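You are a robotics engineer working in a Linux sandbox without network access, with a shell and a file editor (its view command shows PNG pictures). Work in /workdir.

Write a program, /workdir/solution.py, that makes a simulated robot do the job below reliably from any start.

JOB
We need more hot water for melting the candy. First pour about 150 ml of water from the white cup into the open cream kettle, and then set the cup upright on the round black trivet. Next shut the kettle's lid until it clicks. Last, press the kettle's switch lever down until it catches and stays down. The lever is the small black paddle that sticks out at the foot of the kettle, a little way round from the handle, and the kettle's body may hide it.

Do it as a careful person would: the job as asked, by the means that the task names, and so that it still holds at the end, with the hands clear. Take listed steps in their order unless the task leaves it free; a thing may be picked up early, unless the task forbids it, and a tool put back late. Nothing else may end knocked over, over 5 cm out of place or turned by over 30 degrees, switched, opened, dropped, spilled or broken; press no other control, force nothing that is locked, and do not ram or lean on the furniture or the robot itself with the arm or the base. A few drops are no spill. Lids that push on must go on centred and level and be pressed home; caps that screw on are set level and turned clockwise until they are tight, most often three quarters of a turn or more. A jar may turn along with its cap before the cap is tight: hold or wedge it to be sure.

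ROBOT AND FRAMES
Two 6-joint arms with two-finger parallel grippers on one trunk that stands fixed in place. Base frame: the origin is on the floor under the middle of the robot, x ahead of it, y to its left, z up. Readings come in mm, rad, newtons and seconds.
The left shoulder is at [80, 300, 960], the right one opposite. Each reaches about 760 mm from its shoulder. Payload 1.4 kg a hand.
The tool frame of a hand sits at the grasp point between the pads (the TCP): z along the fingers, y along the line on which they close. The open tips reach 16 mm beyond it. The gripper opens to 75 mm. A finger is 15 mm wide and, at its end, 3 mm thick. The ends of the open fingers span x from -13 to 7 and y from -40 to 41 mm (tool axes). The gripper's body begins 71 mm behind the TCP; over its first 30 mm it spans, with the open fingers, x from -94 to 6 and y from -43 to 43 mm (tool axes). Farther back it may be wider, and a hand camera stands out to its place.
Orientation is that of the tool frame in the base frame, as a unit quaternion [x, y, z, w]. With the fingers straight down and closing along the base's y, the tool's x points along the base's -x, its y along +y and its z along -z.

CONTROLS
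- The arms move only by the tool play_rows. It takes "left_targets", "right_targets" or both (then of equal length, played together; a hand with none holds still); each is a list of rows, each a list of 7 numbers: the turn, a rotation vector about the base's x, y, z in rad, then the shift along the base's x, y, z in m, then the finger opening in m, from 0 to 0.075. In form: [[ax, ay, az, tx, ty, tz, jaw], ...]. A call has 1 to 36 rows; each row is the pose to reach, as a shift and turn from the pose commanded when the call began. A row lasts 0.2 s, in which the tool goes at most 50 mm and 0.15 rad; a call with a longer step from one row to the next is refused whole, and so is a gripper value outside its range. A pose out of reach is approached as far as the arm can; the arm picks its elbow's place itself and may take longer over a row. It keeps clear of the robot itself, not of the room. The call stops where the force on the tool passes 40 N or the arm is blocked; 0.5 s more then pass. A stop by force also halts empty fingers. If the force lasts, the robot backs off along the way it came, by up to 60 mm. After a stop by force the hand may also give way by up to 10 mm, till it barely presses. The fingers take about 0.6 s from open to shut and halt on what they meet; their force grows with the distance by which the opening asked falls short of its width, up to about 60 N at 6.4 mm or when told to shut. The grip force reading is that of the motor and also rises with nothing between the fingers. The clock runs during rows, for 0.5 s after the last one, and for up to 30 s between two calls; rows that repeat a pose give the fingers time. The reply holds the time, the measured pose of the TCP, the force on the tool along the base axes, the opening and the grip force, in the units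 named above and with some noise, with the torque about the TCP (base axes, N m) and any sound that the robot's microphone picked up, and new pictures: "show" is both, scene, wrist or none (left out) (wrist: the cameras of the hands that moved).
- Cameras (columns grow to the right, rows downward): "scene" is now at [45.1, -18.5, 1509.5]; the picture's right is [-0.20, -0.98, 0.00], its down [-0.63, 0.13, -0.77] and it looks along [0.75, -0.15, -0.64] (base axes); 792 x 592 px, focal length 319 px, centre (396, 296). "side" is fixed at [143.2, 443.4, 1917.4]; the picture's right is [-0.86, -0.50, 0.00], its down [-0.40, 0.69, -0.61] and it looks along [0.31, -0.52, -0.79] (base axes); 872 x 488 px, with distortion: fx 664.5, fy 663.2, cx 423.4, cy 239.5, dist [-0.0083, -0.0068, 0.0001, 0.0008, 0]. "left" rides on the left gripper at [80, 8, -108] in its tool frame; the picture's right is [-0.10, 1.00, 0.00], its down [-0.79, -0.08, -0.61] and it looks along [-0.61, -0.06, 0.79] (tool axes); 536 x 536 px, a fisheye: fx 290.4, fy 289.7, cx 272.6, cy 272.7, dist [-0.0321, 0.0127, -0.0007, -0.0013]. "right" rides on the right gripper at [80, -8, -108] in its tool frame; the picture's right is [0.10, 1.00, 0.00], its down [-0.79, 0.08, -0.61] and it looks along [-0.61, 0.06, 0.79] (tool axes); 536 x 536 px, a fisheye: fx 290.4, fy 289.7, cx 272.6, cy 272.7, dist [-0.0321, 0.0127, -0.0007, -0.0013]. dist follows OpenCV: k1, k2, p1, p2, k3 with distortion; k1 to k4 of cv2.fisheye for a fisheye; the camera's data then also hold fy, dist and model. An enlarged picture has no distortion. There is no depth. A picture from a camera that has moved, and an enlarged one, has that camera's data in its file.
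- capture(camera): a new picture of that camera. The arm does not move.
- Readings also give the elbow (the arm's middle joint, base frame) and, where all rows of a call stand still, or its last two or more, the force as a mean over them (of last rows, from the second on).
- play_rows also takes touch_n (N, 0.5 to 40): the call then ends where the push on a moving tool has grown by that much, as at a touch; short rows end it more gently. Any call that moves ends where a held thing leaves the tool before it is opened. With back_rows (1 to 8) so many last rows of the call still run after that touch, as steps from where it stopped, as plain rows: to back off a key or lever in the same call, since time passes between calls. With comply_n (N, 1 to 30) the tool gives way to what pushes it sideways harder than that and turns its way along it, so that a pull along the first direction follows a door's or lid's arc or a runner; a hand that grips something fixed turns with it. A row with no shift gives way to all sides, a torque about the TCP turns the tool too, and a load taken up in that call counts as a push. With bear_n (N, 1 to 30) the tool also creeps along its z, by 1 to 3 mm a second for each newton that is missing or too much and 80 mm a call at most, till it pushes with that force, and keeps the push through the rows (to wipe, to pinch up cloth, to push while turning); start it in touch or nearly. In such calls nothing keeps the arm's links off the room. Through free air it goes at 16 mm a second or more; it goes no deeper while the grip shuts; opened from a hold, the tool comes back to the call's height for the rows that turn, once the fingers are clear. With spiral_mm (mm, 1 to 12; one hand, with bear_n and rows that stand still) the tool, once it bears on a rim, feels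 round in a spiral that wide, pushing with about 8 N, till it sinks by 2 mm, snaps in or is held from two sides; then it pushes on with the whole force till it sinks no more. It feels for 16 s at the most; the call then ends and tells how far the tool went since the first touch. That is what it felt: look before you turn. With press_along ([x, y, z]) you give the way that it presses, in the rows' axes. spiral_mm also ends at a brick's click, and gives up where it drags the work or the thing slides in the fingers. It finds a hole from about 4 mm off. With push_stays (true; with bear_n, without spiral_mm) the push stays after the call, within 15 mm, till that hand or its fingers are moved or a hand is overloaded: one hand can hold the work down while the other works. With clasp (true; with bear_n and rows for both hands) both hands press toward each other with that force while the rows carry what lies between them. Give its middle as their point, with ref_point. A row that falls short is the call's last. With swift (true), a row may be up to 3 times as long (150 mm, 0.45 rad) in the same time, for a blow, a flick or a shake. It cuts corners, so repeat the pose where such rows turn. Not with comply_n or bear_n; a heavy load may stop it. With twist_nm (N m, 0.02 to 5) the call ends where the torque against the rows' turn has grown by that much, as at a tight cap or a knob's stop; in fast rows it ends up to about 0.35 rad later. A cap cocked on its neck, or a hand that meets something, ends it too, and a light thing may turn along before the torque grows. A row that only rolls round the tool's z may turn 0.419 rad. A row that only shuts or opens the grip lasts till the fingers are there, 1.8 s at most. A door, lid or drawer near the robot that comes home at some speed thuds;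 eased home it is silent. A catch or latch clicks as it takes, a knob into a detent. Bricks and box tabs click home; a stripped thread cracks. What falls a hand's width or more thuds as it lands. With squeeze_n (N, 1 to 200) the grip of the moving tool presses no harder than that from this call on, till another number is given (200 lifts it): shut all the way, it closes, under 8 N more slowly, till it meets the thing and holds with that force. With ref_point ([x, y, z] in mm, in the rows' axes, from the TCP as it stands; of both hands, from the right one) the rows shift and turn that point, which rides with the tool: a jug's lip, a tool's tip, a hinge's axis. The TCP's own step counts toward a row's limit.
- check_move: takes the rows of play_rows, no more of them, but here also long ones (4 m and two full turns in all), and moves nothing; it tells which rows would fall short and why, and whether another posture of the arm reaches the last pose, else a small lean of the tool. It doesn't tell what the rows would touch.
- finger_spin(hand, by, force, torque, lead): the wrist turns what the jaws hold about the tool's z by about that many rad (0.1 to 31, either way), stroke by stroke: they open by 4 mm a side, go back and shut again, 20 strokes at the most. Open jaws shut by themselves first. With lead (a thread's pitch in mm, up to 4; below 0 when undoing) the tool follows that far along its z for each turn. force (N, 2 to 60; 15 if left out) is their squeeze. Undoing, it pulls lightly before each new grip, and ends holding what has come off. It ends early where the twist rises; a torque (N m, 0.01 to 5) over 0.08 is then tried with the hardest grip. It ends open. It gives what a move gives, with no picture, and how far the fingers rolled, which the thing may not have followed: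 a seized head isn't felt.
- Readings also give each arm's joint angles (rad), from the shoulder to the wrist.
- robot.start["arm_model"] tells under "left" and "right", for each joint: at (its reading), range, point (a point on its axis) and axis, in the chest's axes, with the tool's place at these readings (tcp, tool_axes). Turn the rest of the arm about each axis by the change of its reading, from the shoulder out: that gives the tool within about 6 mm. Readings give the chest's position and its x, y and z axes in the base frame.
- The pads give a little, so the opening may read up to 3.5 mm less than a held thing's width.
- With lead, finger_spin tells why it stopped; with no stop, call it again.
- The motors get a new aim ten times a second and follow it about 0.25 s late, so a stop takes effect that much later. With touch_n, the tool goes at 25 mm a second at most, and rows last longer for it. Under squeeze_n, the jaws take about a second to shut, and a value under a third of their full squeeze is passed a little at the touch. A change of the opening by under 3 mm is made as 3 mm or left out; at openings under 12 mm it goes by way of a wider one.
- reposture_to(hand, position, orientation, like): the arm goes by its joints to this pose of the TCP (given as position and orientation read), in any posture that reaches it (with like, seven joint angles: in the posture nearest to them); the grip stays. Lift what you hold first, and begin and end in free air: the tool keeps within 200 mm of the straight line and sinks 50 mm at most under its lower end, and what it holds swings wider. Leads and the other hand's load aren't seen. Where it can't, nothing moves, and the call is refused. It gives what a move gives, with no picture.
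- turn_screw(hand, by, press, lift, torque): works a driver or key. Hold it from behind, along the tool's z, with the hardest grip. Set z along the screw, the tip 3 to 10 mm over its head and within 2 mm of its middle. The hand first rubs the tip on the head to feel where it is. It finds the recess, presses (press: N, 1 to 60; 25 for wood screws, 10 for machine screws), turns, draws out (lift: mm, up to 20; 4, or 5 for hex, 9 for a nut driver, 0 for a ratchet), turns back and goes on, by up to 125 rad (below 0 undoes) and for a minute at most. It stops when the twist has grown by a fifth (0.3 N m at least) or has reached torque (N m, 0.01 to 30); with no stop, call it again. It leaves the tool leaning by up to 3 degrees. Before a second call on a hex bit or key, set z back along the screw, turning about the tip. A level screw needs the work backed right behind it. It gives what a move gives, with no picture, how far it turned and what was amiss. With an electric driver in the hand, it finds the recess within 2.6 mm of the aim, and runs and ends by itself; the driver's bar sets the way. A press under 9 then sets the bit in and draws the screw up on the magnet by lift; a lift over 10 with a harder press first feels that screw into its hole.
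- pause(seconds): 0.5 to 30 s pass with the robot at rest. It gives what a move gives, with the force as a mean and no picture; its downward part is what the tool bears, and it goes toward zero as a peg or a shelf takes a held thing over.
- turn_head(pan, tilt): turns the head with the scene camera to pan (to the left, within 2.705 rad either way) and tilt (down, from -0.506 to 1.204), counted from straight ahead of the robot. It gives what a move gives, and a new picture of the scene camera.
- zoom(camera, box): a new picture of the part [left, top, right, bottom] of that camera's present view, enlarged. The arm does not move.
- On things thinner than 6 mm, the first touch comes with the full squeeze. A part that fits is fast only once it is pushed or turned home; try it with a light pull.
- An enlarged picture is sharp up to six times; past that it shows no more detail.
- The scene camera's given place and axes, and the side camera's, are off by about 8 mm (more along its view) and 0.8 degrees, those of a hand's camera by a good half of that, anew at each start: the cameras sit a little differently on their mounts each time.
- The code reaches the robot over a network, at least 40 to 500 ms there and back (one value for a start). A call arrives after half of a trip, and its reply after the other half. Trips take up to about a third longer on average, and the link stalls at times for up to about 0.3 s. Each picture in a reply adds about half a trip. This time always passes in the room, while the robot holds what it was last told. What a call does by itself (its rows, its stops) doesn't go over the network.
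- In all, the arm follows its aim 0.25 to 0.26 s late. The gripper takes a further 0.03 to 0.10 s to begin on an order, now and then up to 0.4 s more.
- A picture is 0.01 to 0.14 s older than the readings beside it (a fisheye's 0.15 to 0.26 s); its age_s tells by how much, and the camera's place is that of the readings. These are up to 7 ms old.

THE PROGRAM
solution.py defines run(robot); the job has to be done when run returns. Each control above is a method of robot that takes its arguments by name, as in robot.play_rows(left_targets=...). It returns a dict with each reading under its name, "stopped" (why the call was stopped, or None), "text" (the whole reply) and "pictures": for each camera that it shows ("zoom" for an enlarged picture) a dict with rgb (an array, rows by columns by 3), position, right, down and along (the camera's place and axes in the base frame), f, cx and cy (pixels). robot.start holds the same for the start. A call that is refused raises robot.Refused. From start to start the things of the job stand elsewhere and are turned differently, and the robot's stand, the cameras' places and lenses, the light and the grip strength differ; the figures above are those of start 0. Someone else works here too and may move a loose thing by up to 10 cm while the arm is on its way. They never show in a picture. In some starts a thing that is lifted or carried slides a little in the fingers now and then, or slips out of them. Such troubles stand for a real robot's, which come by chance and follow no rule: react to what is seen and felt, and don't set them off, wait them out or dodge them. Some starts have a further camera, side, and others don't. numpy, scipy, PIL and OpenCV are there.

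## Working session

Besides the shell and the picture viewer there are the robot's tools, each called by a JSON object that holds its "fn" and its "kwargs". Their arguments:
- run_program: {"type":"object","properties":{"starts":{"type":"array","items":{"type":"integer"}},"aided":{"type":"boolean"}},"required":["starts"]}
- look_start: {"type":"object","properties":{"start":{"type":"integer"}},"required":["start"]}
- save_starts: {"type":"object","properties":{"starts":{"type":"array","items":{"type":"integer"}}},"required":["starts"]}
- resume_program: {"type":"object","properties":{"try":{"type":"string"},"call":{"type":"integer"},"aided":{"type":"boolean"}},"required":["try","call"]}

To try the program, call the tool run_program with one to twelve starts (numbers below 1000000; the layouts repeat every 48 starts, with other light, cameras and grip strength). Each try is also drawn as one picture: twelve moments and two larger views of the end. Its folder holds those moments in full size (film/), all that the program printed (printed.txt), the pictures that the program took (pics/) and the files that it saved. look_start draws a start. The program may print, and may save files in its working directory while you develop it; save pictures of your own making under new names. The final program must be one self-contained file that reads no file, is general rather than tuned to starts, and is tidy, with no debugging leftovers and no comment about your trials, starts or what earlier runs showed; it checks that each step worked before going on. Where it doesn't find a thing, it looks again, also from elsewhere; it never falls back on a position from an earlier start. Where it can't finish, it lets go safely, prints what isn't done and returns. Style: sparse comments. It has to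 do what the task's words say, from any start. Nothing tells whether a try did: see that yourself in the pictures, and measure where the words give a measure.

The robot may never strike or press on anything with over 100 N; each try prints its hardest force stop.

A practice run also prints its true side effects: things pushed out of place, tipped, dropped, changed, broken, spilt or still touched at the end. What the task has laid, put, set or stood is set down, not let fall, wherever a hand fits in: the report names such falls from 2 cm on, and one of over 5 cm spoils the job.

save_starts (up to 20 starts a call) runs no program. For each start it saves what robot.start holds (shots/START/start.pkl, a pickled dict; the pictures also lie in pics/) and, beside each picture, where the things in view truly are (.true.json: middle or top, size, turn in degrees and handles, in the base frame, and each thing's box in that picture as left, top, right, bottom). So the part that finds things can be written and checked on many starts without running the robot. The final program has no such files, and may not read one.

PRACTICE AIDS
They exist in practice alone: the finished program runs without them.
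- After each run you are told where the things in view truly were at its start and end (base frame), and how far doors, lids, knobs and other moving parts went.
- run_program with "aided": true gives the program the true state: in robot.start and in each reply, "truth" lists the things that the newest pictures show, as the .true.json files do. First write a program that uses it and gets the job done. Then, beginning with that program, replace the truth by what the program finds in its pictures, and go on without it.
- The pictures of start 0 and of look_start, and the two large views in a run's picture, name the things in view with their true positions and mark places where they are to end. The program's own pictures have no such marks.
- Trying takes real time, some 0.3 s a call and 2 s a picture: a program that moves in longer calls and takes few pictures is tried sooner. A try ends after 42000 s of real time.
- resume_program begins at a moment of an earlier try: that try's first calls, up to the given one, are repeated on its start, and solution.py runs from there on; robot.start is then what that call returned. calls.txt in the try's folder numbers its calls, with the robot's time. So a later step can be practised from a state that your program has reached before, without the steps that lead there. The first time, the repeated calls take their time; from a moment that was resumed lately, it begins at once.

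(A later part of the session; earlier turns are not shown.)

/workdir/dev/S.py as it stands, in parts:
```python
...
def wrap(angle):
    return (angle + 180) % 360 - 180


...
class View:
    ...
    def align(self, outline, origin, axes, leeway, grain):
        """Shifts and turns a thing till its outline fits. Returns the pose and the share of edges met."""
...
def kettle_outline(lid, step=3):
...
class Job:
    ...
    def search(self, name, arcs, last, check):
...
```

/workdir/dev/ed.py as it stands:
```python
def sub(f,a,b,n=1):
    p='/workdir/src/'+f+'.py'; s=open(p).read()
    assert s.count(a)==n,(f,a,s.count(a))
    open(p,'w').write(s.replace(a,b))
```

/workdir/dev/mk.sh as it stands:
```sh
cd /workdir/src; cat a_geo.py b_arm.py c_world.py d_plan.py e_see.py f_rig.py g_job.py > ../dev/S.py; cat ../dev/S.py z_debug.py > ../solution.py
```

```bash
cd /workdir && sed -n 520,930p dev/S.py
```

```text
        return hold

    def cup_pose(self, position, axes):
        return position + axes @ self.origin, axes @ self.axes

    def joints(self, hand, rim, cup_axes):
        tool = cup_axes @ self.axes.T
        return joints_for(hand, rim - tool @ self.origin, tool)


def plan_stand(scene, hand, hold, rim):
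    """Cost and cup axes of the best side from which to pinch a cup that stands with its rim here."""
    axes = turn(UP, np.arange(0.0, 360, 5))
    q, span = hold.joints(hand, rim + np.array([0, 45])[:, None] * UP, axes[:, None])
    gap = Scene(scene.kettle, None, scene.trivet).arm_gaps(hand, q, 50).min((1, 2))
    cost = strain(q, span).max(-1) + crowding(gap, 45) + 10 * (q[:, 0, 4] - np.pi / 2)**2 + 5 * q[:, 0, 5]**2
    return cost.min(), axes[cost.argmin()]


def carrying(scene, hand, hold, rim, axes, room):
    """Joint angles for poses of the held cup, and their cost in strain and in nearness to things."""
    q, span = hold.joints(hand, rim, axes)
    gaps = scene.arm_gaps(hand, q, 8).min(-1) - 4, scene.gap(placed(rim, axes, CUP_SHELL)).min(-1)
    return q, strain(q, span) + sum(crowding(gap, room) + 15 * excess(12 - gap) for gap in gaps)


def plan_showing(scene, hand, hold, tilt, eye, near):
    """Joint angles, close to those given, at which the eye looks into the tilted cup."""
    def pose(x):
        return x[..., :3], turn(heading(x[..., 3] + 90), tilt + 0 * x[..., 3]) @ turn(UP, x[..., 4])

    def cost(x):
        rim, axes = pose(x)
        q, effort = carrying(scene, hand, hold, rim, axes, 42)
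        centres, radii = arm_balls(hand, q, 8)
        unseen = hidden(eye, placed(rim, axes, CUP_SHELL), centres, radii).mean(-1)
        facing = (unit(eye - rim) * axes[..., 2]).sum(-1)
        cup = placed(rim, axes, CUP_BALLS[:, :3])
        covered = (hidden(eye, lid, centres, radii + 10) | hidden(eye, lid, cup, CUP_BALLS[:, 3] + 10)).mean(-1)
        return (effort + 700 * excess(unseen - 0.1)**2 + 200 * excess(0.85 - facing) + 80 * covered
                + 25 * norm(q - near))

    mouth, lid = scene.kettle.mouth, scene.kettle.on_lid(LID_FACE, LID_OPEN)
    middle = np.r_[mouth + [-110, -40, 70], bearing(eye - mouth), bearing(mouth - shoulder(hand)) - 90]
    half = np.array([130, 160, 110, 50, 70])
    return hold.joints(hand, *pose(minimise(cost, middle - half, middle + half, 500, 16)[0]))[0]


class Pour:
    """The cup's way over the kettle, as a function of its tilt."""

    def __init__(self, scene, hand, hold, first, last, eye, guess=None):
        self.scene, self.hand, self.hold = Scene(scene.kettle), hand, hold
        self.knots = np.array([first - 13, first - 2, (first + last) / 2 + 2, last + 6])
        self.home = bearing(eye - scene.kettle.foot) % 360
        twist = bearing(scene.kettle.foot - shoulder(hand)) - 90
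        low = [self.home - 80, twist - 70, -30, -45, -60, -60, -28, -28, -28, -28, 30, 20, 20, 20]
        high = [self.home + 80, twist + 70, 30, 45, 60, 60, 28, 28, 28, 28, 120, 90, 70, 60]
        self.shape, self.cost = minimise(self.rate, low, high, 400, 30, guess)

    def cup_pose(self, tilt, x):
        mix = np.stack([np.interp(tilt, self.knots, one) for one in np.eye(4)], -1)
        late = mix @ [0, 0, 0.5, 1]
        toward, twist = (x[..., None, k] + late * x[..., None, k + 2] for k in (0, 1))
        shift = mix[:, :1] * x[..., None, 4:6] + np.c_[1 - late, late] @ x[..., 6:10].reshape(x.shape[:-1] + (2, 2))
        lip = self.scene.kettle.mouth + np.concatenate([shift, mix @ x[..., 10:, None]], -1)
        lean = turn(heading(toward + 90), tilt + 0 * toward)
        return lip - (lean @ heading(toward)[..., None])[..., 0] * 42, lean @ turn(UP, twist), lip, toward

    def joints(self, tilts):
        return self.hold.joints(self.hand, *self.cup_pose(np.array(tilts), self.shape)[:2])[0]

    def rate(self, x):
        rim, axes, lip, toward = self.cup_pose(np.interp([0, 0.5, 1, 1.5, 2, 2.5, 3], range(4), self.knots), x)
        effort = carrying(self.scene, self.hand, self.hold, rim, axes, 30)[1]
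        over = (lip - self.scene.kettle.mouth)[:, 2:]
        landing = over + heading(toward[:, 2:]) * 1.8 * np.sqrt(over[..., 2:])
        off = np.maximum(norm(over[..., :2]), norm(landing[..., :2]))
        wetting = excess((unit(lip - rim) * axes[..., 0]).sum(-1) - 0.4).max(-1)
        worst = sum(0.7 * part.max(-1) + 0.3 * part.mean(-1) for part in (effort, 0.025 * off**2))
        return (worst + 200 * wetting + 0.25 * over[..., 2].mean(-1) + 0.06 * norm(x[:, 2:6])
                + 0.002 * ((toward - self.home)**2).mean(-1))


# ---------------------------------------------------------------- seeing

DARK, LIGHT, PINK, CREAM = (1, 0, 0), (-1, 0, 0), (0, -0.6, 0.55), (0, 0.4, 0.5)  # what lies inside an edge
GLARE = 1.01  # the white cup looks this much larger than it is


class View:
    """A picture with its camera. Edges are judged by brightness and by the cup's pinkish white."""

    def __init__(self, picture):
        self.picture, self.rgb, self.balls = picture, picture["rgb"], np.zeros((0, 4))
        self.eye = np.array(picture["position"], float)
        self.axes = np.array([picture[k] for k in ("right", "down", "along")], float).T
        self.focal = np.array([picture["f"], picture.get("fy") or picture["f"]])
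        self.centre = np.array([picture["cx"], picture["cy"]]) - 0.5
        self.size = np.array(self.rgb.shape[1::-1])
        self.fisheye = picture.get("model") == "fisheye"
        rgb = self.rgb.astype(np.float32) + 12
        light = (rgb + 2 * excess(rgb - 247)).mean(-1)  # edges next to pure white are faint
        self.tones = np.dstack([light / np.percentile(rgb, 75), np.log(rgb) @ np.float32([0.65, -1, 0.35])])
        self.washed_out = cv2.erode(cv2.blur(self.rgb, (3, 3)).min(-1), np.ones((7, 7))) > 245
        self.slopes = {}

    def project(self, points):
        p = (points - self.eye) @ self.axes
        if not self.fisheye:
            return self.centre + self.focal * p[..., :2] / np.maximum(p[..., 2:], 1)
        off = np.hypot(p[..., :1], p[..., 1:2]) + 1e-9
        angle = np.arctan2(off, p[..., 2:])
        bent = angle * np.polyval([*self.picture["dist"][::-1], 1], angle**2)
        return self.centre + self.focal * p[..., :2] * bent / off

    def rays(self, step):
        p = (np.dstack(np.meshgrid(*(np.arange(0, n, step) for n in self.size))) - self.centre) / self.focal
        off = norm(p) + 1e-9
        return unit(np.dstack([p, off / np.tan(off) if self.fisheye else 1 + 0 * off])) @ self.axes.T

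    def screen(self, centres, radii):
        """Notes balls that stand in the way."""
        self.balls = np.vstack([self.balls, np.c_[centres, radii]])

    def shows(self, points):
        uv = self.project(points)
        within = ((uv > 4) & (uv < self.size - 5)).all(-1)
        if self.fisheye:
            within &= norm(uv - self.centre) < 0.55 * self.size[0]
        return within & ~hidden(self.eye, points, self.balls[:, :3], self.balls[:, 3])

    def contrast(self, uv, normals, kinds, blur):
        """How well edges of these kinds and directions fit the picture here, up to about 1."""
        if blur not in self.slopes:
            soft = cv2.GaussianBlur(self.tones, (0, 0), blur)
            down, right = (2.5 * blur * g for g in np.gradient(soft, axis=(0, 1)))
            window = np.ones((2 * round(1.5 * blur) + 1,) * 2)
            strongest = cv2.dilate(np.hypot(down, right), window) + np.float32([0.04, 0.012])
            self.slopes[blur] = np.dstack([right / strongest, down / strongest])
        flat = uv.reshape(-1, uv.shape[-2], 2).astype(np.float32)
        g = cv2.remap(self.slopes[blur], flat, None, cv2.INTER_LINEAR).reshape(uv.shape[:-1] + (4,))
        light, pink = (g[..., k] * normals[..., 0] + g[..., k + 2] * normals[..., 1] for k in (0, 1))
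        return light * kinds[..., 0] + excess(pink * kinds[..., 1]) + abs(light) * kinds[..., 2]

    def edge(self, line, inside, kind):
        """Rows of point, outward direction in the picture and kind, along a line in space."""
        uv = self.project(line)
        normals = unit(np.gradient(uv, axis=-2)[..., ::-1] * [1, -1] + 1e-9)
        normals *= np.sign(((uv - self.project(inside)[..., None, :]) * normals).sum((-1, -2), keepdims=True))
        return np.concatenate([line, normals, np.broadcast_to(kind, line.shape)], -1)

    def fit(self, edges, blur):
        return self.contrast(self.project(edges[..., :3]), edges[..., 3:5], edges[..., 5:], blur)

    def share_met(self, edges, blur):
        """The share of edges that show, leaving out some that a washed-out picture cannot show."""
        met = self.fit(edges, blur) > 0.2
        washed_out = ndimage.map_coordinates(self.washed_out, self.project(edges[:, :3]).T[::-1], order=0)
        return met.mean() / max((met | ~washed_out).mean(), 0.5)

    def align(self, outline, origin, axes, leeway, grain):
        """Shifts and turns a thing till its outline fits. Returns the pose and the share of edges met."""
        leeway, used = np.array(leeway) + 1e-6, np.zeros(6)

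        def rate(x):
            turns = Rotation.from_rotvec(x[:, 3:], degrees=True).as_matrix()
            uv = self.project(placed(middle + x[:, :3], turns, edges[:, :3] - middle))
            return self.contrast(uv, edges[:, 3:5], edges[:, 5:], blur)

        for coarse, share, count in ((4.5, 1, 120), (2.5, 0.5, 160), (1.5, 0.3, 240), (1, 0.12, 400)):
            edges = outline(self, origin, axes)
            edges = edges[self.shows(edges[:, :3])]
            if len(edges) < 40:
                return origin, axes, 0
            edges = edges[np.linspace(0, len(edges) - 1, min(count, len(edges))).astype(int)]
            middle = edges[:, :3].mean(0)
            blur = round(coarse * max(1.2, grain * self.focal[0] / norm(middle - self.eye)), 1)
            best, _ = minimise(lambda x: 0.02 * (((used + x) / leeway)**2).sum(-1) - rate(x).mean(-1),
                               -share * leeway, share * leeway, int(8000 * share), 30)
            turned = Rotation.from_rotvec(best[3:], degrees=True).as_matrix()
            edges[:, :3] = placed(middle + best[:3], turned, edges[:, :3] - middle)
            origin, axes, used = middle + best[:3] + turned @ (origin - middle), turned @ axes, used + best
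        return origin, axes, self.share_met(edges, blur)


def kettle_outline(lid, step=3):
    def outline(view, foot, axes):
        kettle, rays = Kettle(foot, axes, lid), view.rays(step)
        middle = kettle.at([25, 0, 150]) - view.eye
        chord = np.sqrt(excess(195**2 - middle @ middle + (rays @ middle)**2))
        depth, far = excess(rays @ middle - chord), rays @ middle + chord
        part = np.full(depth.shape, -1)
        for _ in range(60):
            live = (part < 0) & (depth < far)
            gaps = kettle.parts(view.eye + rays[live] * depth[live, None])
            depth[live] += gaps.min(0)
            part[live] = np.where(gaps.min(0) < 0.3, gaps.argmin(0), -1)
        depth[part < 0] = np.inf
        rows = []
        for mask, kind in ((part > 2, DARK), (part == 0, CREAM)):
            valid = mask | (part <= 0)
            slope = np.dstack(np.gradient(-cv2.GaussianBlur(mask * 1.0, (0, 0), 1))[::-1])
            for a, b in ((np.s_[1:], np.s_[:-1]), (np.s_[:, 1:], np.s_[:, :-1])):
                on = (mask[a] != mask[b]) & valid[a] & valid[b]
                points = view.eye + (rays[a] + rays[b])[on] * np.minimum(depth[a], depth[b])[on, None] / 2
                rows.append(np.c_[points, unit((slope[a] + slope[b])[on] + 1e-9), np.tile(kind, (len(points), 1))])
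        return np.vstack(rows)
    return outline


def likeness(view, kettle):
    edges = kettle_outline(kettle.lid, 9)(view, kettle.foot, kettle.axes)
    return (view.fit(edges, 9) - 0.25)[view.shows(edges[:, :3])].sum() if len(edges) else 0


def lid_angle(view, kettle):
    """Open or ajar, by whether the lid's dark face stands up; as believed, if that place is hidden."""
    faces = np.array([kettle.on_lid(LID_FACE, LID_OPEN + off) for off in (-6, -3, 0, 3, 6)])
    shown = view.shows(faces)
    if shown.mean(-1).min() < 0.6:
        return kettle.lid
    dark = ndimage.map_coordinates(view.tones[..., 0], view.project(faces).T[::-1], order=1).T < 0.62
    return LID_OPEN if ((dark & shown).sum(-1) > 0.75 * shown.sum(-1)).any() else LID_AJAR


def finger_outline(jaw):
    def outline(view, position, axes):
        return np.vstack([view.edge(placed(position, axes, (np.linspace(a, b, n)[1:-1] + jaw / 2 * LEFT) * [1, s, 1]),
                                    position + axes @ [0, s * (jaw / 2 + 5), -30], DARK)
                          for s in (1, -1) for a, b, n in zip(FINGER, FINGER[1:], (22, 7, 5, 14, 18, 12))])
    return outline


def cup_outline(view, rim, axes):
    points = placed(rim, axes, revolve(CUP_OUTSIDE, 3) * GLARE)
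    sight = unit(rim - view.eye)
    right = unit(np.cross(view.axes[:, 1], sight))
    flat = (points - view.eye) @ np.c_[right, np.cross(sight, right)] / ((points - view.eye) @ sight)[:, None]
    hull = cv2.convexHull(np.float32(1000 * flat), returnPoints=False)[:, 0]
    hull = np.r_[hull, hull[0]]
    way = np.r_[0, np.cumsum(norm(np.diff(flat[hull], axis=0)))]
    line = np.stack([np.interp(np.linspace(0, way[-1], 170), way, column) for column in points[hull].T], 1)
    rows = [view.edge(line, rim - 40 * axes[:, 2], PINK)]
    if sight @ axes[:, 2] < -0.1:
        bore = view.edge(placed(rim, axes, revolve([(0, CUP_BORE)], 3) * GLARE), rim, DARK)
        # From a hand's low viewpoint the far lining is as bright as the rim.
        rows.append(bore[unit(bore[:, :3] - rim) @ sight < 0.6] if view.fisheye else bore)
    return np.vstack(rows)


def water_in(view, rim, axes):
    """Millilitres in the cup, from the height at which its lining changes colour; None if unseen."""
    way = np.linspace(0, len(CUP_INSIDE) - 1, 40000)
    z, r = (np.interp(way, range(len(CUP_INSIDE)), column)[:, None] for column in CUP_INSIDE.T)
    lining = r * heading(137.508 * np.arange(len(way))) + z * UP
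    eye = (view.eye - rim) @ axes
    points = placed(rim, axes, GLARE * lining[norm(lining + (eye - lining) * z / (z - eye[2])) < CUP_BORE - 1.5])
    points = points[view.shows(points)]
    if len(points) < 500 or np.ptp(points[:, 2]) < 12:
        return None
    red = ndimage.map_coordinates(np.log(view.rgb + 12.0) @ [1, -1, 0], view.project(points).T[::-1], order=1)
    heights = (points[:, 2] - rim[2]) / GLARE
    levels = np.arange(heights.min(), heights.max() - 8, 0.2)
    above = (heights - levels[:, None]) / 1.5
    weights = [excess(s * above) * np.exp(-above**2 / 2) + 1e-9 for s in (1, -1)]
    dry, wet = (w @ red / w.sum(1) for w in weights)
    step = (dry - wet) * np.minimum(1, weights[1].sum(1) / 50)
    return cup_volume(levels[step.argmax()], tilt_of(axes)) if step.max() > 0.02 else None


# Arcs by which things are spotted: radius, height, angles from the side facing the camera, kind.
KETTLE_ARCS = [(57, 211, -180, 170, DARK), (89, 2, -80, 80, DARK), (79, 36, -70, 70, LIGHT)]
CUP_ARCS = [(39, 95, -180, 170, DARK), (44, 95, 90, 270, PINK), (36, 2, -80, 80, PINK)]
TRIVET_ARCS = [(90.4, 9, -80, 80, DARK), (90.4, 15, 100, 260, DARK), (82, 15, -80, 80, LIGHT), (82, 8, 100, 260, LIGHT)]


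def arc_outline(arcs, count):
    def outline(view, foot, axes=None):
        facing = bearing(view.eye - foot)[..., None]
        return np.concatenate([view.edge(foot[..., None, :] + r * heading(facing + np.linspace(a, b, count)) + z * UP,
                                         foot + z * UP, kind) for r, z, a, b, kind in arcs], -2)
    return outline


def likely_places(view, arcs, height):
    """The few places at this height where a thing's arcs fit the picture best."""
    feet = np.dstack(np.meshgrid(np.arange(240.0, 860, 4), np.arange(-640.0, 640, 4), [height]))
    fits = np.array([view.fit(arc_outline(arcs, 20)(view, row), 1.2).mean(-1) for row in feet])
    peaks = (fits == ndimage.maximum_filter(fits, 21)) & (fits > 0.15)
    return feet[peaks][np.argsort(-fits[peaks])[:3]]


def glows(view, point):
    """Whether a blue lamp shines near this point."""
    blue = np.log(cv2.GaussianBlur(view.rgb, (0, 0), 1.5) + 12.0) @ [-1, 0, 1]
    blue = blue[view.rays(1) @ unit(point - view.eye) > 0.96]
    return (blue > np.median(blue) + 0.3).sum() > 25


# ---------------------------------------------------------------- the robot

class Rig:
    """The robot's latest readings, its arms and its cameras."""

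    def __init__(self, robot):
        self.robot, self.state, self.clicks = robot, dict(robot.start), 0
        self.overview = robot.start["pictures"]["scene"]
        self.gaze = tuple(robot.start["head pan, tilt"])
        self.shifts = {camera: np.zeros(3) for camera in ("scene", *SIDE)}
        self.arms = {hand: Arm(self, hand) for hand in SIDE}

    def call(self, name, **arguments):
        reply = getattr(self.robot, name)(**arguments)
        self.state.update(reply)
        self.overview = (reply.get("pictures") or {}).get("scene", self.overview)
        self.clicks += any("heard" in line and "click" in line for line in reply["text"].splitlines())
        return reply

    @property
    def eye(self):
        return self.overview["position"] + self.shifts["scene"]

    def scene_view(self, picture):
        view = View(picture)
        view.eye += self.shifts["scene"]
        for arm in self.arms.values():
            view.screen(*arm_balls(arm.hand, arm.q, arm.opening))
        return view

    def looks(self):
        """Views of the counter: as the head stands, then to both sides, then ahead again."""
        self.call("capture", camera="scene")
        yield self.scene_view(self.overview)
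        for aside in (-0.5, 0.5, 0):
            self.call("turn_head", pan=self.gaze[0] + aside, tilt=self.gaze[1])
            yield self.scene_view(self.overview)

    def close_up(self, point, reach):
        view = self.scene_view(self.overview)
        half = view.size * np.clip(reach * view.focal[1] / ((point - view.eye) @ view.axes[:, 2]) / view.size[1],
                                   1 / 12, 1 / 2)
        middle = np.clip(view.project(point), half, view.size - half)
        box = np.r_[middle - half, middle + half].astype(int).tolist()
        return self.scene_view(self.call("zoom", camera="scene", box=box)["pictures"]["zoom"])

    def wrist_view(self, arm):
        """A hand's view, with its camera's place corrected by where the open fingers show."""
        view = View(self.call("capture", camera=arm.hand)["pictures"][arm.hand])
        position, axes = arm.pose
        if arm.opening > 40:
            seen, _, fit = view.align(finger_outline(arm.opening), position, axes, [11, 11, 11, 0, 0, 0], 0.5)
            if fit > 0.62:
                self.shifts[arm.hand] = (position - seen) @ axes
        view.eye += axes @ self.shifts[arm.hand]
        balls = hand_balls(arm.hand, arm.opening)[:-3]
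        view.screen(placed(position, axes, balls[:, :3]), balls[:, 3])
        return view


# ---------------------------------------------------------------- the job

WANTED = 150.0  # ml
REST = np.array([-0.75, -0.3, 1.75, 1.15, np.pi / 2, 0])
FAIR_FIT, GOOD_FIT = 0.6, 0.75
SHALLOW_GRIP = 4.5  # the deeper the fingers sit on the cup's curved wall, the wider they stand
PIVOT = 5.0  # degrees by which the cup tips forward in the pinch for each mm that the grip narrows
WELL_PLACED = 45


class Job:
    def __init__(self, robot):
        self.rig, self.scene = Rig(robot), Scene()
        self.carrier = self.hold = self.cup_home = None
        self.water = self.full = None  # ml in the cup now, and before the pouring
        self.tried = []  # hands with their holds or pressing fingers, so that a new attempt may differ

    # ---- finding things

    def search(self, name, arcs, last, check):
        found = None if last is None else check(last)
        if found is not None:
            return found
        for view in self.rig.looks():
            for foot in likely_places(view, arcs, COUNTER):
                found = check(foot)
                if found is not None:
                    return found
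        raise Trouble(f"the {name} is not to be seen")

    def close_up(self, point, reach):
        """An enlarged view of something that the cup may hide in part."""
        view = self.rig.close_up(point, reach)
        if self.carrier or self.scene.cup is not None:
            pose = self.hold.cup_pose(*self.carrier.pose) if self.carrier else (self.scene.cup, np.eye(3))
            view.screen(placed(*pose, CUP_BALLS[:, :3]), CUP_BALLS[:, 3])
        return view

    def find_kettle(self):
        known = self.scene.kettle

        def check(foot):
            view, axes, fit = self.close_up(foot + 150 * UP, 200), np.zeros((3, 3)), 0
            for _ in range(2):
                guess = max((Kettle(foot, turned, lid) for turned in turn(UP, np.arange(0.0, 360, 12))
                             for lid in (LID_OPEN, LID_AJAR)), key=lambda kettle: likeness(view, kettle))
                if guess.axes[0] @ axes[0] < 0.96:
                    foot, axes, fit = view.align(kettle_outline(guess.lid), foot, guess.axes, [25] * 3 + [0, 0, 10], 1.2)
            if fit > FAIR_FIT:
                return Kettle(foot, axes, lid_angle(view, Kettle(foot, axes, known.lid if known else LID_OPEN)))
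```

```bash
cd /workdir && sed -n 930,1290p dev/S.py
```

```text
        kettle = self.search("kettle", KETTLE_ARCS, known and known.foot, check)
        if not known:
            # The kettle stands on the counter, which tells how far the camera is off along its view.
            self.rig.shifts["scene"] = (kettle.foot[2] - COUNTER) * (0.7 * heading(bearing(kettle.foot)) - UP)
            kettle = Kettle(kettle.foot + self.rig.shifts["scene"], kettle.axes, kettle.lid)
        elif norm(kettle.at(PADDLE) - known.at(PADDLE)) < 15:
            kettle = Kettle(known.foot, known.axes, kettle.lid)
        self.scene.kettle = kettle
        return kettle

    def find_trivet(self):
        def check(foot):
            view = self.close_up(foot, 130)
            foot, _, fit = view.align(arc_outline(TRIVET_ARCS, 80), foot, np.eye(3), [20, 20, 14, 0, 0, 0], 1.5)
            return foot + TRIVET_TOP * UP if fit > FAIR_FIT else None

        last = self.scene.trivet
        self.scene.trivet = self.search("trivet", TRIVET_ARCS, None if last is None else last - TRIVET_TOP * UP, check)
        return self.scene.trivet

    def find_cup(self):
        def check(foot):
            view = self.rig.close_up(foot + 55 * UP, 85)
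            rim, axes, fit = view.align(cup_outline, foot + CUP_HEIGHT * UP, np.eye(3), [25, 25, 22, 0, 0, 0], 0.5)
            if fit > GOOD_FIT:
                self.water = water_in(view, rim, axes) or min(self.water or 0, 90)
                return rim

        last = self.scene.cup
        self.scene.cup = self.search("cup", CUP_ARCS, None if last is None else last - CUP_HEIGHT * UP, check)
        return self.scene.cup

    def kettle_from(self, arm, kettle):
        """The kettle where this arm's own readings have it."""
        view = self.rig.wrist_view(arm)
        foot, axes, fit = view.align(kettle_outline(kettle.lid), kettle.foot, kettle.axes, [32, 32, 32, 7, 7, 7], 1.2)
        if fit < FAIR_FIT:
            raise Trouble("the kettle is not where it was seen")
        return Kettle(foot, axes, kettle.lid)

    def cup_close_up(self):
        rim, axes = self.hold.cup_pose(*self.carrier.pose)
        return self.rig.close_up(rim - 35 * axes[:, 2], 100)

    def see_held_cup(self, view):
        """Corrects the hold by a view, if the cup shows in it."""
        tool = self.carrier.pose
        rim, axes, fit = view.align(cup_outline, *self.hold.cup_pose(*tool), [30, 30, 30, 13, 13, 13], 0.5)
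        if fit > GOOD_FIT:
            self.hold = self.hold.as_seen(tool, rim, axes)
        return fit > GOOD_FIT

    # ---- moving

    def move(self, arm, path, **how):
        done = arm.follow(path, **how)
        if arm is self.carrier and (arm.opening < 1.5 or "left the" in (self.rig.state["stopped"] or "")):
            rim = self.hold.cup_pose(*arm.pose)[0]
            self.carrier, self.scene.cup = None, np.r_[rim[:2], COUNTER + CUP_HEIGHT]
            raise Trouble("the cup has slipped out")
        if not done:
            raise Trouble(self.rig.state["stopped"] or f"the {arm.hand} arm fell short")

    def travel(self, arm, goal, jaw=None):
        if arm is self.carrier:
            self.move(arm, self.scene.route(arm.hand, arm.q, goal, arm.opening, self.hold), speed=100, spin=16, rest=2)
        else:
            self.move(arm, self.scene.route(arm.hand, arm.q, goal, max(jaw or 0, arm.opening)), jaw=jaw, rest=1)
        arm.settle()

    def rise(self, arm, height):
        position, axes = arm.pose
        self.move(arm, [joints_for(arm.hand, position + height * UP, axes)[0]], force=0 * UP, speed=60)

    def withdraw(self):
        """Puts a held cup back, and takes both hands out of the way."""
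        if self.carrier:
            self.set_cup_down(lambda: self.cup_home)
        for arm in self.rig.arms.values():
            if arm.trail:
                trail, arm.trail = arm.trail, []
                self.move(arm, trail[::-1], force=0 * UP, speed=60)
            if arm.force.any():
                arm.grip(max(arm.opening, 40))
                self.rise(arm, 40)
            position = arm.pose[0]
            if not self.scene.kettle and position[2] < COUNTER + 40:
                self.move(arm, [joints_for(arm.hand, position + [-35, 0, 115], tool_axes(0.0, 70.0))[0]])
            if abs(arm.q - REST).max() > 0.1:
                self.travel(arm, REST)

    def creep(self, arm, goal):
        """Moves in short steps, and stops where something holds the hand back."""
        way = tool_pose(arm.hand, goal)[0] - arm.pose[0]
        for q in np.linspace(arm.q, goal, int(norm(way) / 18) + 2)[1:]:
            moved = arm.follow([q], speed=45)
            off = arm.pose[0] - tool_pose(arm.hand, q)[0]
            if not moved or norm(off - excess(off @ unit(way)) * unit(way)) > 14:
                return False
        return True

    def line_up(self, spot, plans):
        """Brings the best placed hand over spot(kettle), guided by its own camera. Returns arm, plan and way out."""
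        plan = min(plans, key=lambda p: p.cost + 40 * self.tried.count((p.hand, p.finger)))
        self.tried.append((plan.hand, plan.finger))
        arm, kettle, way = self.rig.arms[plan.hand], self.scene.kettle, plan.way_out(self.scene)
        arm.force_at = plan.tip
        self.travel(arm, plan.joints(plan.heights[0]) + way, plan.jaw)
        for share in (0.45, 0):
            kettle = self.kettle_from(arm, kettle)
            plan.aim_at(Scene(kettle), spot(kettle), [5, 5, 0])
            arm.trail.append(arm.q)
            if not self.creep(arm, plan.joints(plan.heights[0]) + share * way):
                raise Trouble("the hand brushed the kettle")
        arm.trail.append(arm.q)
        plan.spot = spot(self.kettle_from(arm, kettle))
        return arm, plan

    def press(self, arm, forces, lean=0.0):
        """Bears down harder and harder till something clicks, and eases off again."""
        q, start, clicks = arm.q, arm.pose[0], self.rig.clicks
        ahead = heading(bearing(start - shoulder(arm.hand)))
        for force in forces:
            strained = arm.q
            if not arm.follow([q], force=force * UP - lean * excess(force - 8) * ahead, lead=3):
                arm.aim, arm.force = strained, 0 * UP
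                break
            if self.rig.clicks > clicks or norm(arm.pose[0] - start) > 30:
                break
        arm.follow([q], force=UP, lead=5)

    # ---- the cup

    @property
    def to_keep(self):
        return excess((self.full or self.water) - WANTED)

    def plan_pour(self, hand, hold, earlier=None):
        first, last = spilling_tilt(self.water), spilling_tilt(self.to_keep)
        return Pour(self.scene, hand, hold, first, last, self.rig.eye, earlier and earlier.shape)

    def choose_hold(self, pouring):
        """The hand, hold and pour that cost least. Steep fingers grip deeper, flat ones reach farther."""
        options = []
        for hand in SIDE:
            for slant in (35.0, 30.0, 25.0):
                hold = Hold(slant)
                taking, leaving = (plan_stand(self.scene, hand, hold, rim)[0]
                                   for rim in (self.scene.cup, self.scene.trivet + CUP_HEIGHT * UP))
                cost = excess(taking - 20) + 2.5 * (35 - slant) + 50 * self.tried.count((hand, slant))
                cost += min(leaving, 35) if pouring else leaving
                if all(cost + 20 * pouring < option[0] for option in options):
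                    plan = self.plan_pour(hand, hold.drooped()) if pouring else None
                    options.append((cost + (plan.cost if plan else 0), hand, hold, plan))
        cost, hand, hold, plan = min(options, key=lambda option: option[0])
        if cost > 200:
            raise Trouble("neither arm reaches far enough with the cup")
        return self.rig.arms[hand], hold, plan

    def pick_cup(self, arm, hold):
        rim = self.cup_home = self.scene.cup
        axes = plan_stand(self.scene, arm.hand, hold, rim)[1]

        def above(height):
            return hold.joints(arm.hand, rim + height * axes[:, 2], axes)[0]

        self.travel(arm, above(85), jaw=50)
        for height, doubt in ((58, 50), (40, 12)):
            self.move(arm, [above(height)], speed=60, rest=1)
            seen, axes, fit = self.rig.wrist_view(arm).align(cup_outline, rim, axes, [32, 32, 32, 6, 6, 0], 0.6)
            if fit < GOOD_FIT or norm(seen - rim) > doubt:
                self.withdraw()
                if norm(self.find_cup() - self.cup_home) < 15:
                    self.tried.append((arm.hand, hold.slant))
                    raise Trouble("the hand's camera cannot make out the cup")
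                raise Trouble("the cup is not where it was seen")
            rim = seen
        self.move(arm, [above(30), above(10)], speed=40)
        too_high = np.clip(hold.cup_pose(*arm.pose)[0][2] - rim[2] - 10, -4, 4)
        self.move(arm, [above(-2 - too_high)], speed=25)
        arm.grip(0, 6)
        if not SHALLOW_GRIP < arm.opening < 14:
            arm.grip(50)
            self.rise(arm, 60)
            raise Trouble("the fingers missed the cup's wall")
        self.carrier, self.hold, self.scene.cup = arm, hold, None
        arm.force_at = hold.origin - 55 * hold.axes[:, 2]
        self.move(arm, [above(35)], force=cup_weight(self.water), lead=4, speed=50)
        if not (self.see_held_cup(self.rig.wrist_view(arm)) or self.see_held_cup(self.cup_close_up())):
            raise Trouble("the cup does not show in the hand")

    def set_cup_down(self, place, rim=None):
        """Stands the cup with its rim at place(), which is asked again once the cup is over it."""
        arm, rim = self.carrier, place() if rim is None else rim

        def above(height):
            return self.hold.joints(arm.hand, rim + height * UP, axes)[0]

        for _ in range(3):
            axes = plan_stand(self.scene, arm.hand, self.hold, rim)[1]
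            self.travel(arm, above(45))
            aimed, rim = rim, place()
            if norm(rim - aimed) < 20:
                break
        self.see_held_cup(self.cup_close_up())
        self.move(arm, [above(32), above(20)], speed=50, spin=15, rest=1)
        self.see_held_cup(self.cup_close_up())
        for height in range(0, -35, -5):
            arm.follow([above(height)], speed=25)
            if self.hold.cup_pose(*arm.pose)[0][2] - rim[2] > height + 6:
                break
        self.carrier, self.scene.cup = None, rim
        arm.follow([above(height + 4)], force=0 * UP, lead=4)
        arm.grip(14)
        arm.grip(40, 3)
        self.rise(arm, 55)

    def measure_water(self, plan, tilts):
        """Shows the held cup to the head camera, at each of these tilts till water is seen in it."""
        arm = self.carrier
        for tilt in tilts:
            near = plan.joints(plan.knots[:1])[0]
            self.travel(arm, plan_showing(self.scene, arm.hand, self.hold, tilt, self.rig.eye, near))
            view = self.cup_close_up()
            if not self.see_held_cup(view):
                raise Trouble("the cup does not show in the hand")
            water = water_in(view, *self.hold.cup_pose(*arm.pose))
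            if water:
                return water
        return 0.0

    def tip_cup(self, plan, tilt, opening):
        """Tilts the cup this far and back, allowing for its pivoting since the grip had this opening."""
        arm, reached = self.carrier, plan.knots[0]
        for short in (8, 0):
            goal = max(reached, tilt - short - PIVOT * excess(opening - arm.opening - 0.2))
            self.move(arm, plan.joints(np.linspace(reached, goal, 10)[1:]), speed=60, spin=16,
                      force=cup_weight(self.to_keep + 3 * short), rest=0 if short else 8)
            reached = goal
        self.move(arm, plan.joints(np.linspace(reached, plan.knots[0], 12)[1:]), speed=60, spin=18)

    # ---- the steps

    def pour(self):
        self.withdraw()
        self.find_kettle(), self.find_trivet(), self.find_cup()
        arm, hold, plan = self.choose_hold(pouring=True)
        self.pick_cup(arm, hold)
        showing = [min(plan.knots[0], 32)]
        self.water = self.measure_water(plan, showing)
        lag = 1.5  # the last of the water needs some more tilt
        for _ in range(6):
            if self.full and self.water < self.to_keep + 10:
                print(f"Poured about {self.full - self.water:.0f} ml.")
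                return
            if (self.full or self.water) < 0.85 * WANTED:
                raise Trouble("too little water shows in the cup")
            if self.find_kettle().lid < LID_OPEN:
                raise Trouble("the kettle is not open")
            plan, opening = self.plan_pour(arm.hand, self.hold, plan), arm.opening
            if plan.cost > 100:
                self.tried.append((arm.hand, hold.slant))
                raise Trouble("the cup does not reach over the kettle in this hold")
            if opening < SHALLOW_GRIP:
                raise Trouble("the cup has slid in the fingers")
            tilt, before = spilling_tilt(self.to_keep) + lag, self.water
            self.travel(arm, plan.joints(plan.knots[:1])[0])
            steady = bool(opening - arm.opening < 1.2)
            if steady:
                self.full = self.full or before
                self.tip_cup(plan, tilt, opening)
            self.water = self.measure_water(plan, showing + [tilt - 22] * steady)
            if steady:
                lag = min(tilt - spilling_tilt(self.water) - 1, lag + 5) if before - self.water > 4 else lag + 2
        raise Trouble("the water does not run as it should")

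    def stand_cup(self):
        def trivet(looking=True):
            return (self.find_trivet() if looking else self.scene.trivet) + CUP_HEIGHT * UP

        if not self.carrier or plan_stand(self.scene, self.carrier.hand, self.hold, trivet(False))[0] > 40:
            self.withdraw()
            if norm((self.find_cup() - trivet())[:2]) < WELL_PLACED:
                return
            self.pick_cup(*self.choose_hold(pouring=False)[:2])
        self.set_cup_down(trivet, trivet(False))
        self.withdraw()
        if norm((self.find_cup() - trivet())[:2]) > WELL_PLACED:
            raise Trouble("the cup is off the middle of the trivet")

    def shut_lid(self):
        def knob(kettle):
            return kettle.on_lid(KNOB, LID_AJAR)

        clicks = self.rig.clicks
        if self.find_kettle().lid > LID_AJAR:
            _, hand, path = min((plan_sweep(self.scene, hand) for hand in SIDE), key=lambda plan: plan[0])
            self.travel(self.rig.arms[hand], path[0], jaw=0)
            self.move(self.rig.arms[hand], path, speed=50)
            self.scene.kettle.lid = LID_AJAR
            self.withdraw()
            if self.find_kettle().lid > LID_AJAR:
                raise Trouble("the lid did not come down")
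        if self.rig.clicks == clicks:
            arm, plan = self.line_up(knob, [Press(self.scene, hand, knob(self.scene.kettle), 60.0, 0, [24, -5], 1)
                                            for hand in SIDE])
            self.move(arm, [plan.joints(16), plan.joints(-2)], speed=35)
            self.move(arm, [plan.joints(-2)], force=2.5 * UP, lead=3)
            arm.grip(0, 5)
            if arm.opening > 8:
                self.press(arm, (8, 12, 15, 18, 21, 32), lean=0.25)
            arm.grip(plan.jaw)
            self.withdraw()
        if self.rig.clicks == clicks:
            raise Trouble("the lid did not click")

    def switch_on(self):
        def paddle(kettle):
            return kettle.at(PADDLE)

        self.find_kettle().lid = 0.0
        arm, plan = self.line_up(paddle, [Press(self.scene, hand, paddle(self.scene.kettle), 75.0, finger,
                                                [30, 14, 0], 115) for hand in SIDE for finger in (-1, 1)])
        clicks = self.rig.clicks
        if self.creep(arm, plan.joints(20)) and self.creep(arm, plan.joints(5)):
            self.press(arm, (3, 6, *range(10, 31, 4)))
        arm.follow([plan.joints(30)], force=0 * UP, speed=40, rest=1)
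        lit = glows(self.rig.wrist_view(arm), plan.spot)
        self.withdraw()
        if not lit and self.rig.clicks == clicks:
            raise Trouble("the lever did not catch")

    def attempt(self, step):
        for setbacks in range(5):
            try:
                if setbacks:
                    self.withdraw()
                step()
                return True
            except (Trouble, self.rig.robot.Refused) as trouble:
                print(f"Setback: {trouble}")
        return False


def run(robot):
    job = Job(robot)
    steps = [(job.pour, "pouring the water"), (job.stand_cup, "standing the cup on the trivet"),
             (job.shut_lid, "shutting the lid"), (job.switch_on, "switching the kettle on")]
    while steps and job.attempt(steps[0][0]):
        steps.pop(0)
    undone = [name for _, name in steps] + ([] if job.attempt(job.withdraw) else ["taking the hands clear"])
    print("Not done: " + ", ".join(undone) + "." if undone else "Done.")
```

```bash
cd /workdir && awk 'length>120{print FILENAME": "FNR": "length}' dev/S.py; python3 -m pyflakes dev/S.py 2>&1 | head; python3 - <<'E'
import ast,re,collections
s=open('dev/S.py').read()
t=ast.parse(s)
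names=collections.Counter(re.findall(r'[A-Za-z_]\w*',s))
defs=set()
for n in ast.walk(t):
    if isinstance(n,(ast.FunctionDef,ast.ClassDef)): defs.add(n.name)
    if isinstance(n,ast.Name) and isinstance(n.ctx,ast.Store): defs.add(n.id)
    if isinstance(n,ast.Attribute) and isinstance(n.ctx,ast.Store): defs.add(n.attr)
    if isinstance(n,ast.arg): defs.add(n.arg)
print('used once:',[d for d in defs if names[d]==1])
print([l for l in s.splitlines() if re.search(r'truth|open\(|pickle|start \d|trial|debug',l)])
print('\n'.join(l.strip() for l in s.splitlines() if '#' in l))
E
```

```text
dev/S.py: 927: 121
python3.13: No module named pyflakes
used once: ['wrap']
[]
# ---------------------------------------------------------------- geometry
# ---------------------------------------------------------------- arms
STIFFNESS = np.array([80, 80, 80, 10, 10, 10]) * 1000.0  # N mm / rad
FRICTION = np.array([3.5, 12, 7.5, 7, 5, 4.5]) / 1000  # rad by which a joint trails
self.trail = []  # the way by which it has entered a tight place
# ---------------------------------------------------------------- shapes
KNOB = np.array([-74.5, 0, 12])  # its root, from the hinge
# ---------------------------------------------------------------- planning
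# ---------------------------------------------------------------- seeing
DARK, LIGHT, PINK, CREAM = (1, 0, 0), (-1, 0, 0), (0, -0.6, 0.55), (0, 0.4, 0.5)  # what lies inside an edge
GLARE = 1.01  # the white cup looks this much larger than it is
light = (rgb + 2 * excess(rgb - 247)).mean(-1)  # edges next to pure white are faint
# From a hand's low viewpoint the far lining is as bright as the rim.
# Arcs by which things are spotted: radius, height, angles from the side facing the camera, kind.
# ---------------------------------------------------------------- the robot
# ---------------------------------------------------------------- the job
WANTED = 150.0  # ml
SHALLOW_GRIP = 4.5  # the deeper the fingers sit on the cup's curved wall, the wider they stand
PIVOT = 5.0  # degrees by which the cup tips forward in the pinch for each mm that the grip narrows
self.water = self.full = None  # ml in the cup now, and before the pouring
self.tried = []  # hands with their holds or pressing fingers, so that a new attempt may differ
# ---- finding things
# The kettle stands on the counter, which tells how far the camera is off along its view.
# ---- moving
# ---- the cup
# ---- the steps
lag = 1.5  # the last of the water needs some more tilt
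```

View /workdir/runs/037_start32/film.png

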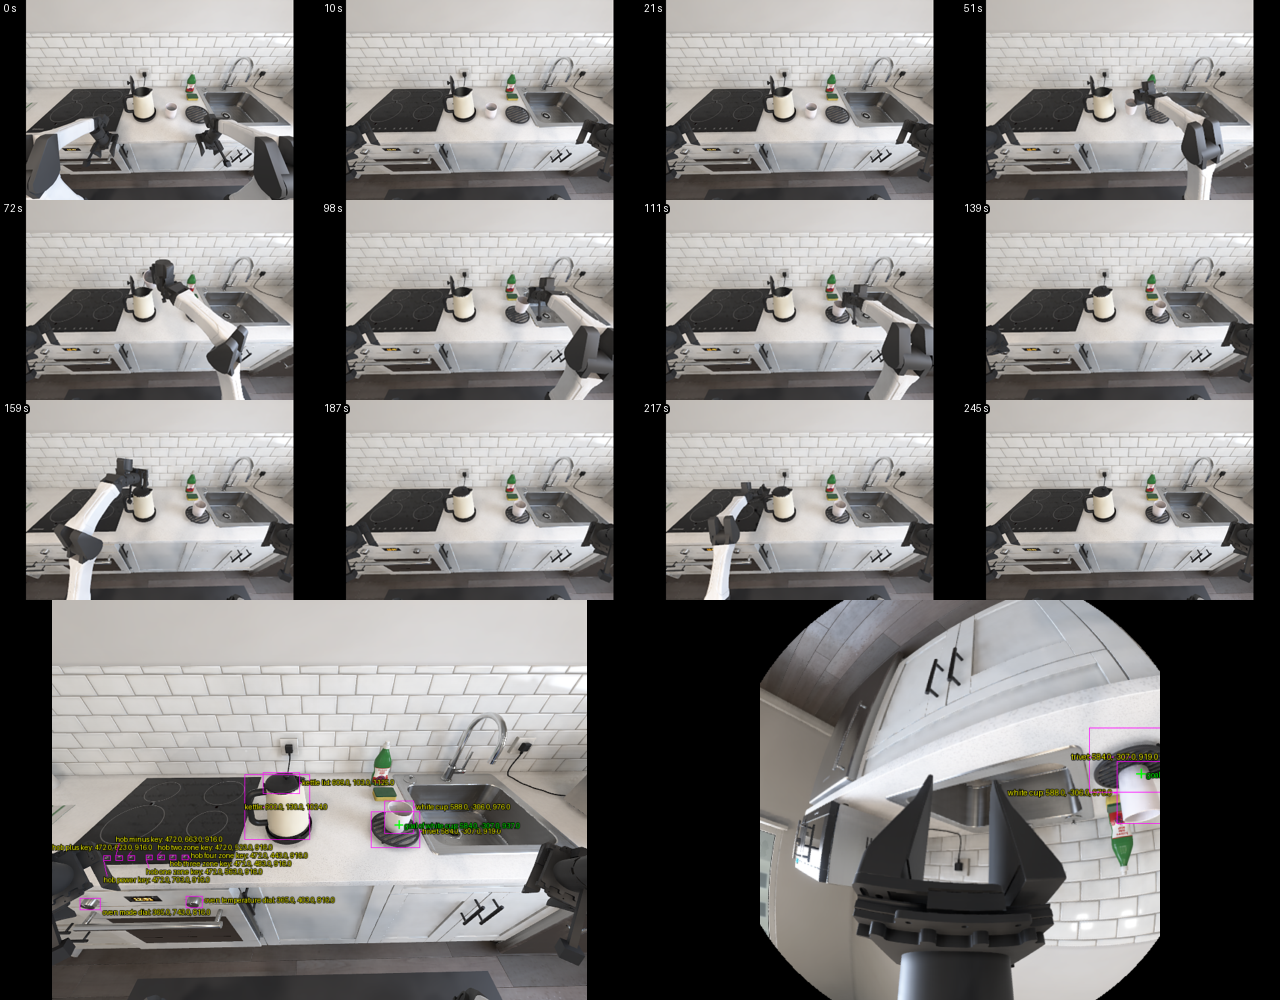

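```bash
cd /workdir/dev && python3 - <<'E'
from ed import sub
sub('a_geo','''def wrap(angle):
    return (angle + 180) % 360 - 180


''','')
sub('g_job','''                    foot, axes, fit = view.align(kettle_outline(guess.lid), foot, guess.axes, [25] * 3 + [0, 0, 10], 1.2)
''','''                    outline = kettle_outline(guess.lid)
                    foot, axes, fit = view.align(outline, foot, guess.axes, [25, 25, 25, 0, 0, 10], 1.2)
''')
E
cd /workdir && sh dev/mk.sh && cp dev/S.py solution.py && awk 'length>120' solution.py; python3 -c "
import ast;ast.parse(open('solution.py').read());import solution;print('ok')"; grep -n "wrap" solution.py; md5sum solution.py; tail -12 solution.py
```

```text
ok
e471bcacd94375c28a44ac50caaa505b  solution.py
                print(f"Setback: {trouble}")
        return False


def run(robot):
    job = Job(robot)
    steps = [(job.pour, "pouring the water"), (job.stand_cup, "standing the cup on the trivet"),
             (job.shut_lid, "shutting the lid"), (job.switch_on, "switching the kettle on")]
    while steps and job.attempt(steps[0][0]):
        steps.pop(0)
    undone = [name for _, name in steps] + ([] if job.attempt(job.withdraw) else ["taking the hands clear"])
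    print("Not done: " + ", ".join(undone) + "." if undone else "Done.")
```

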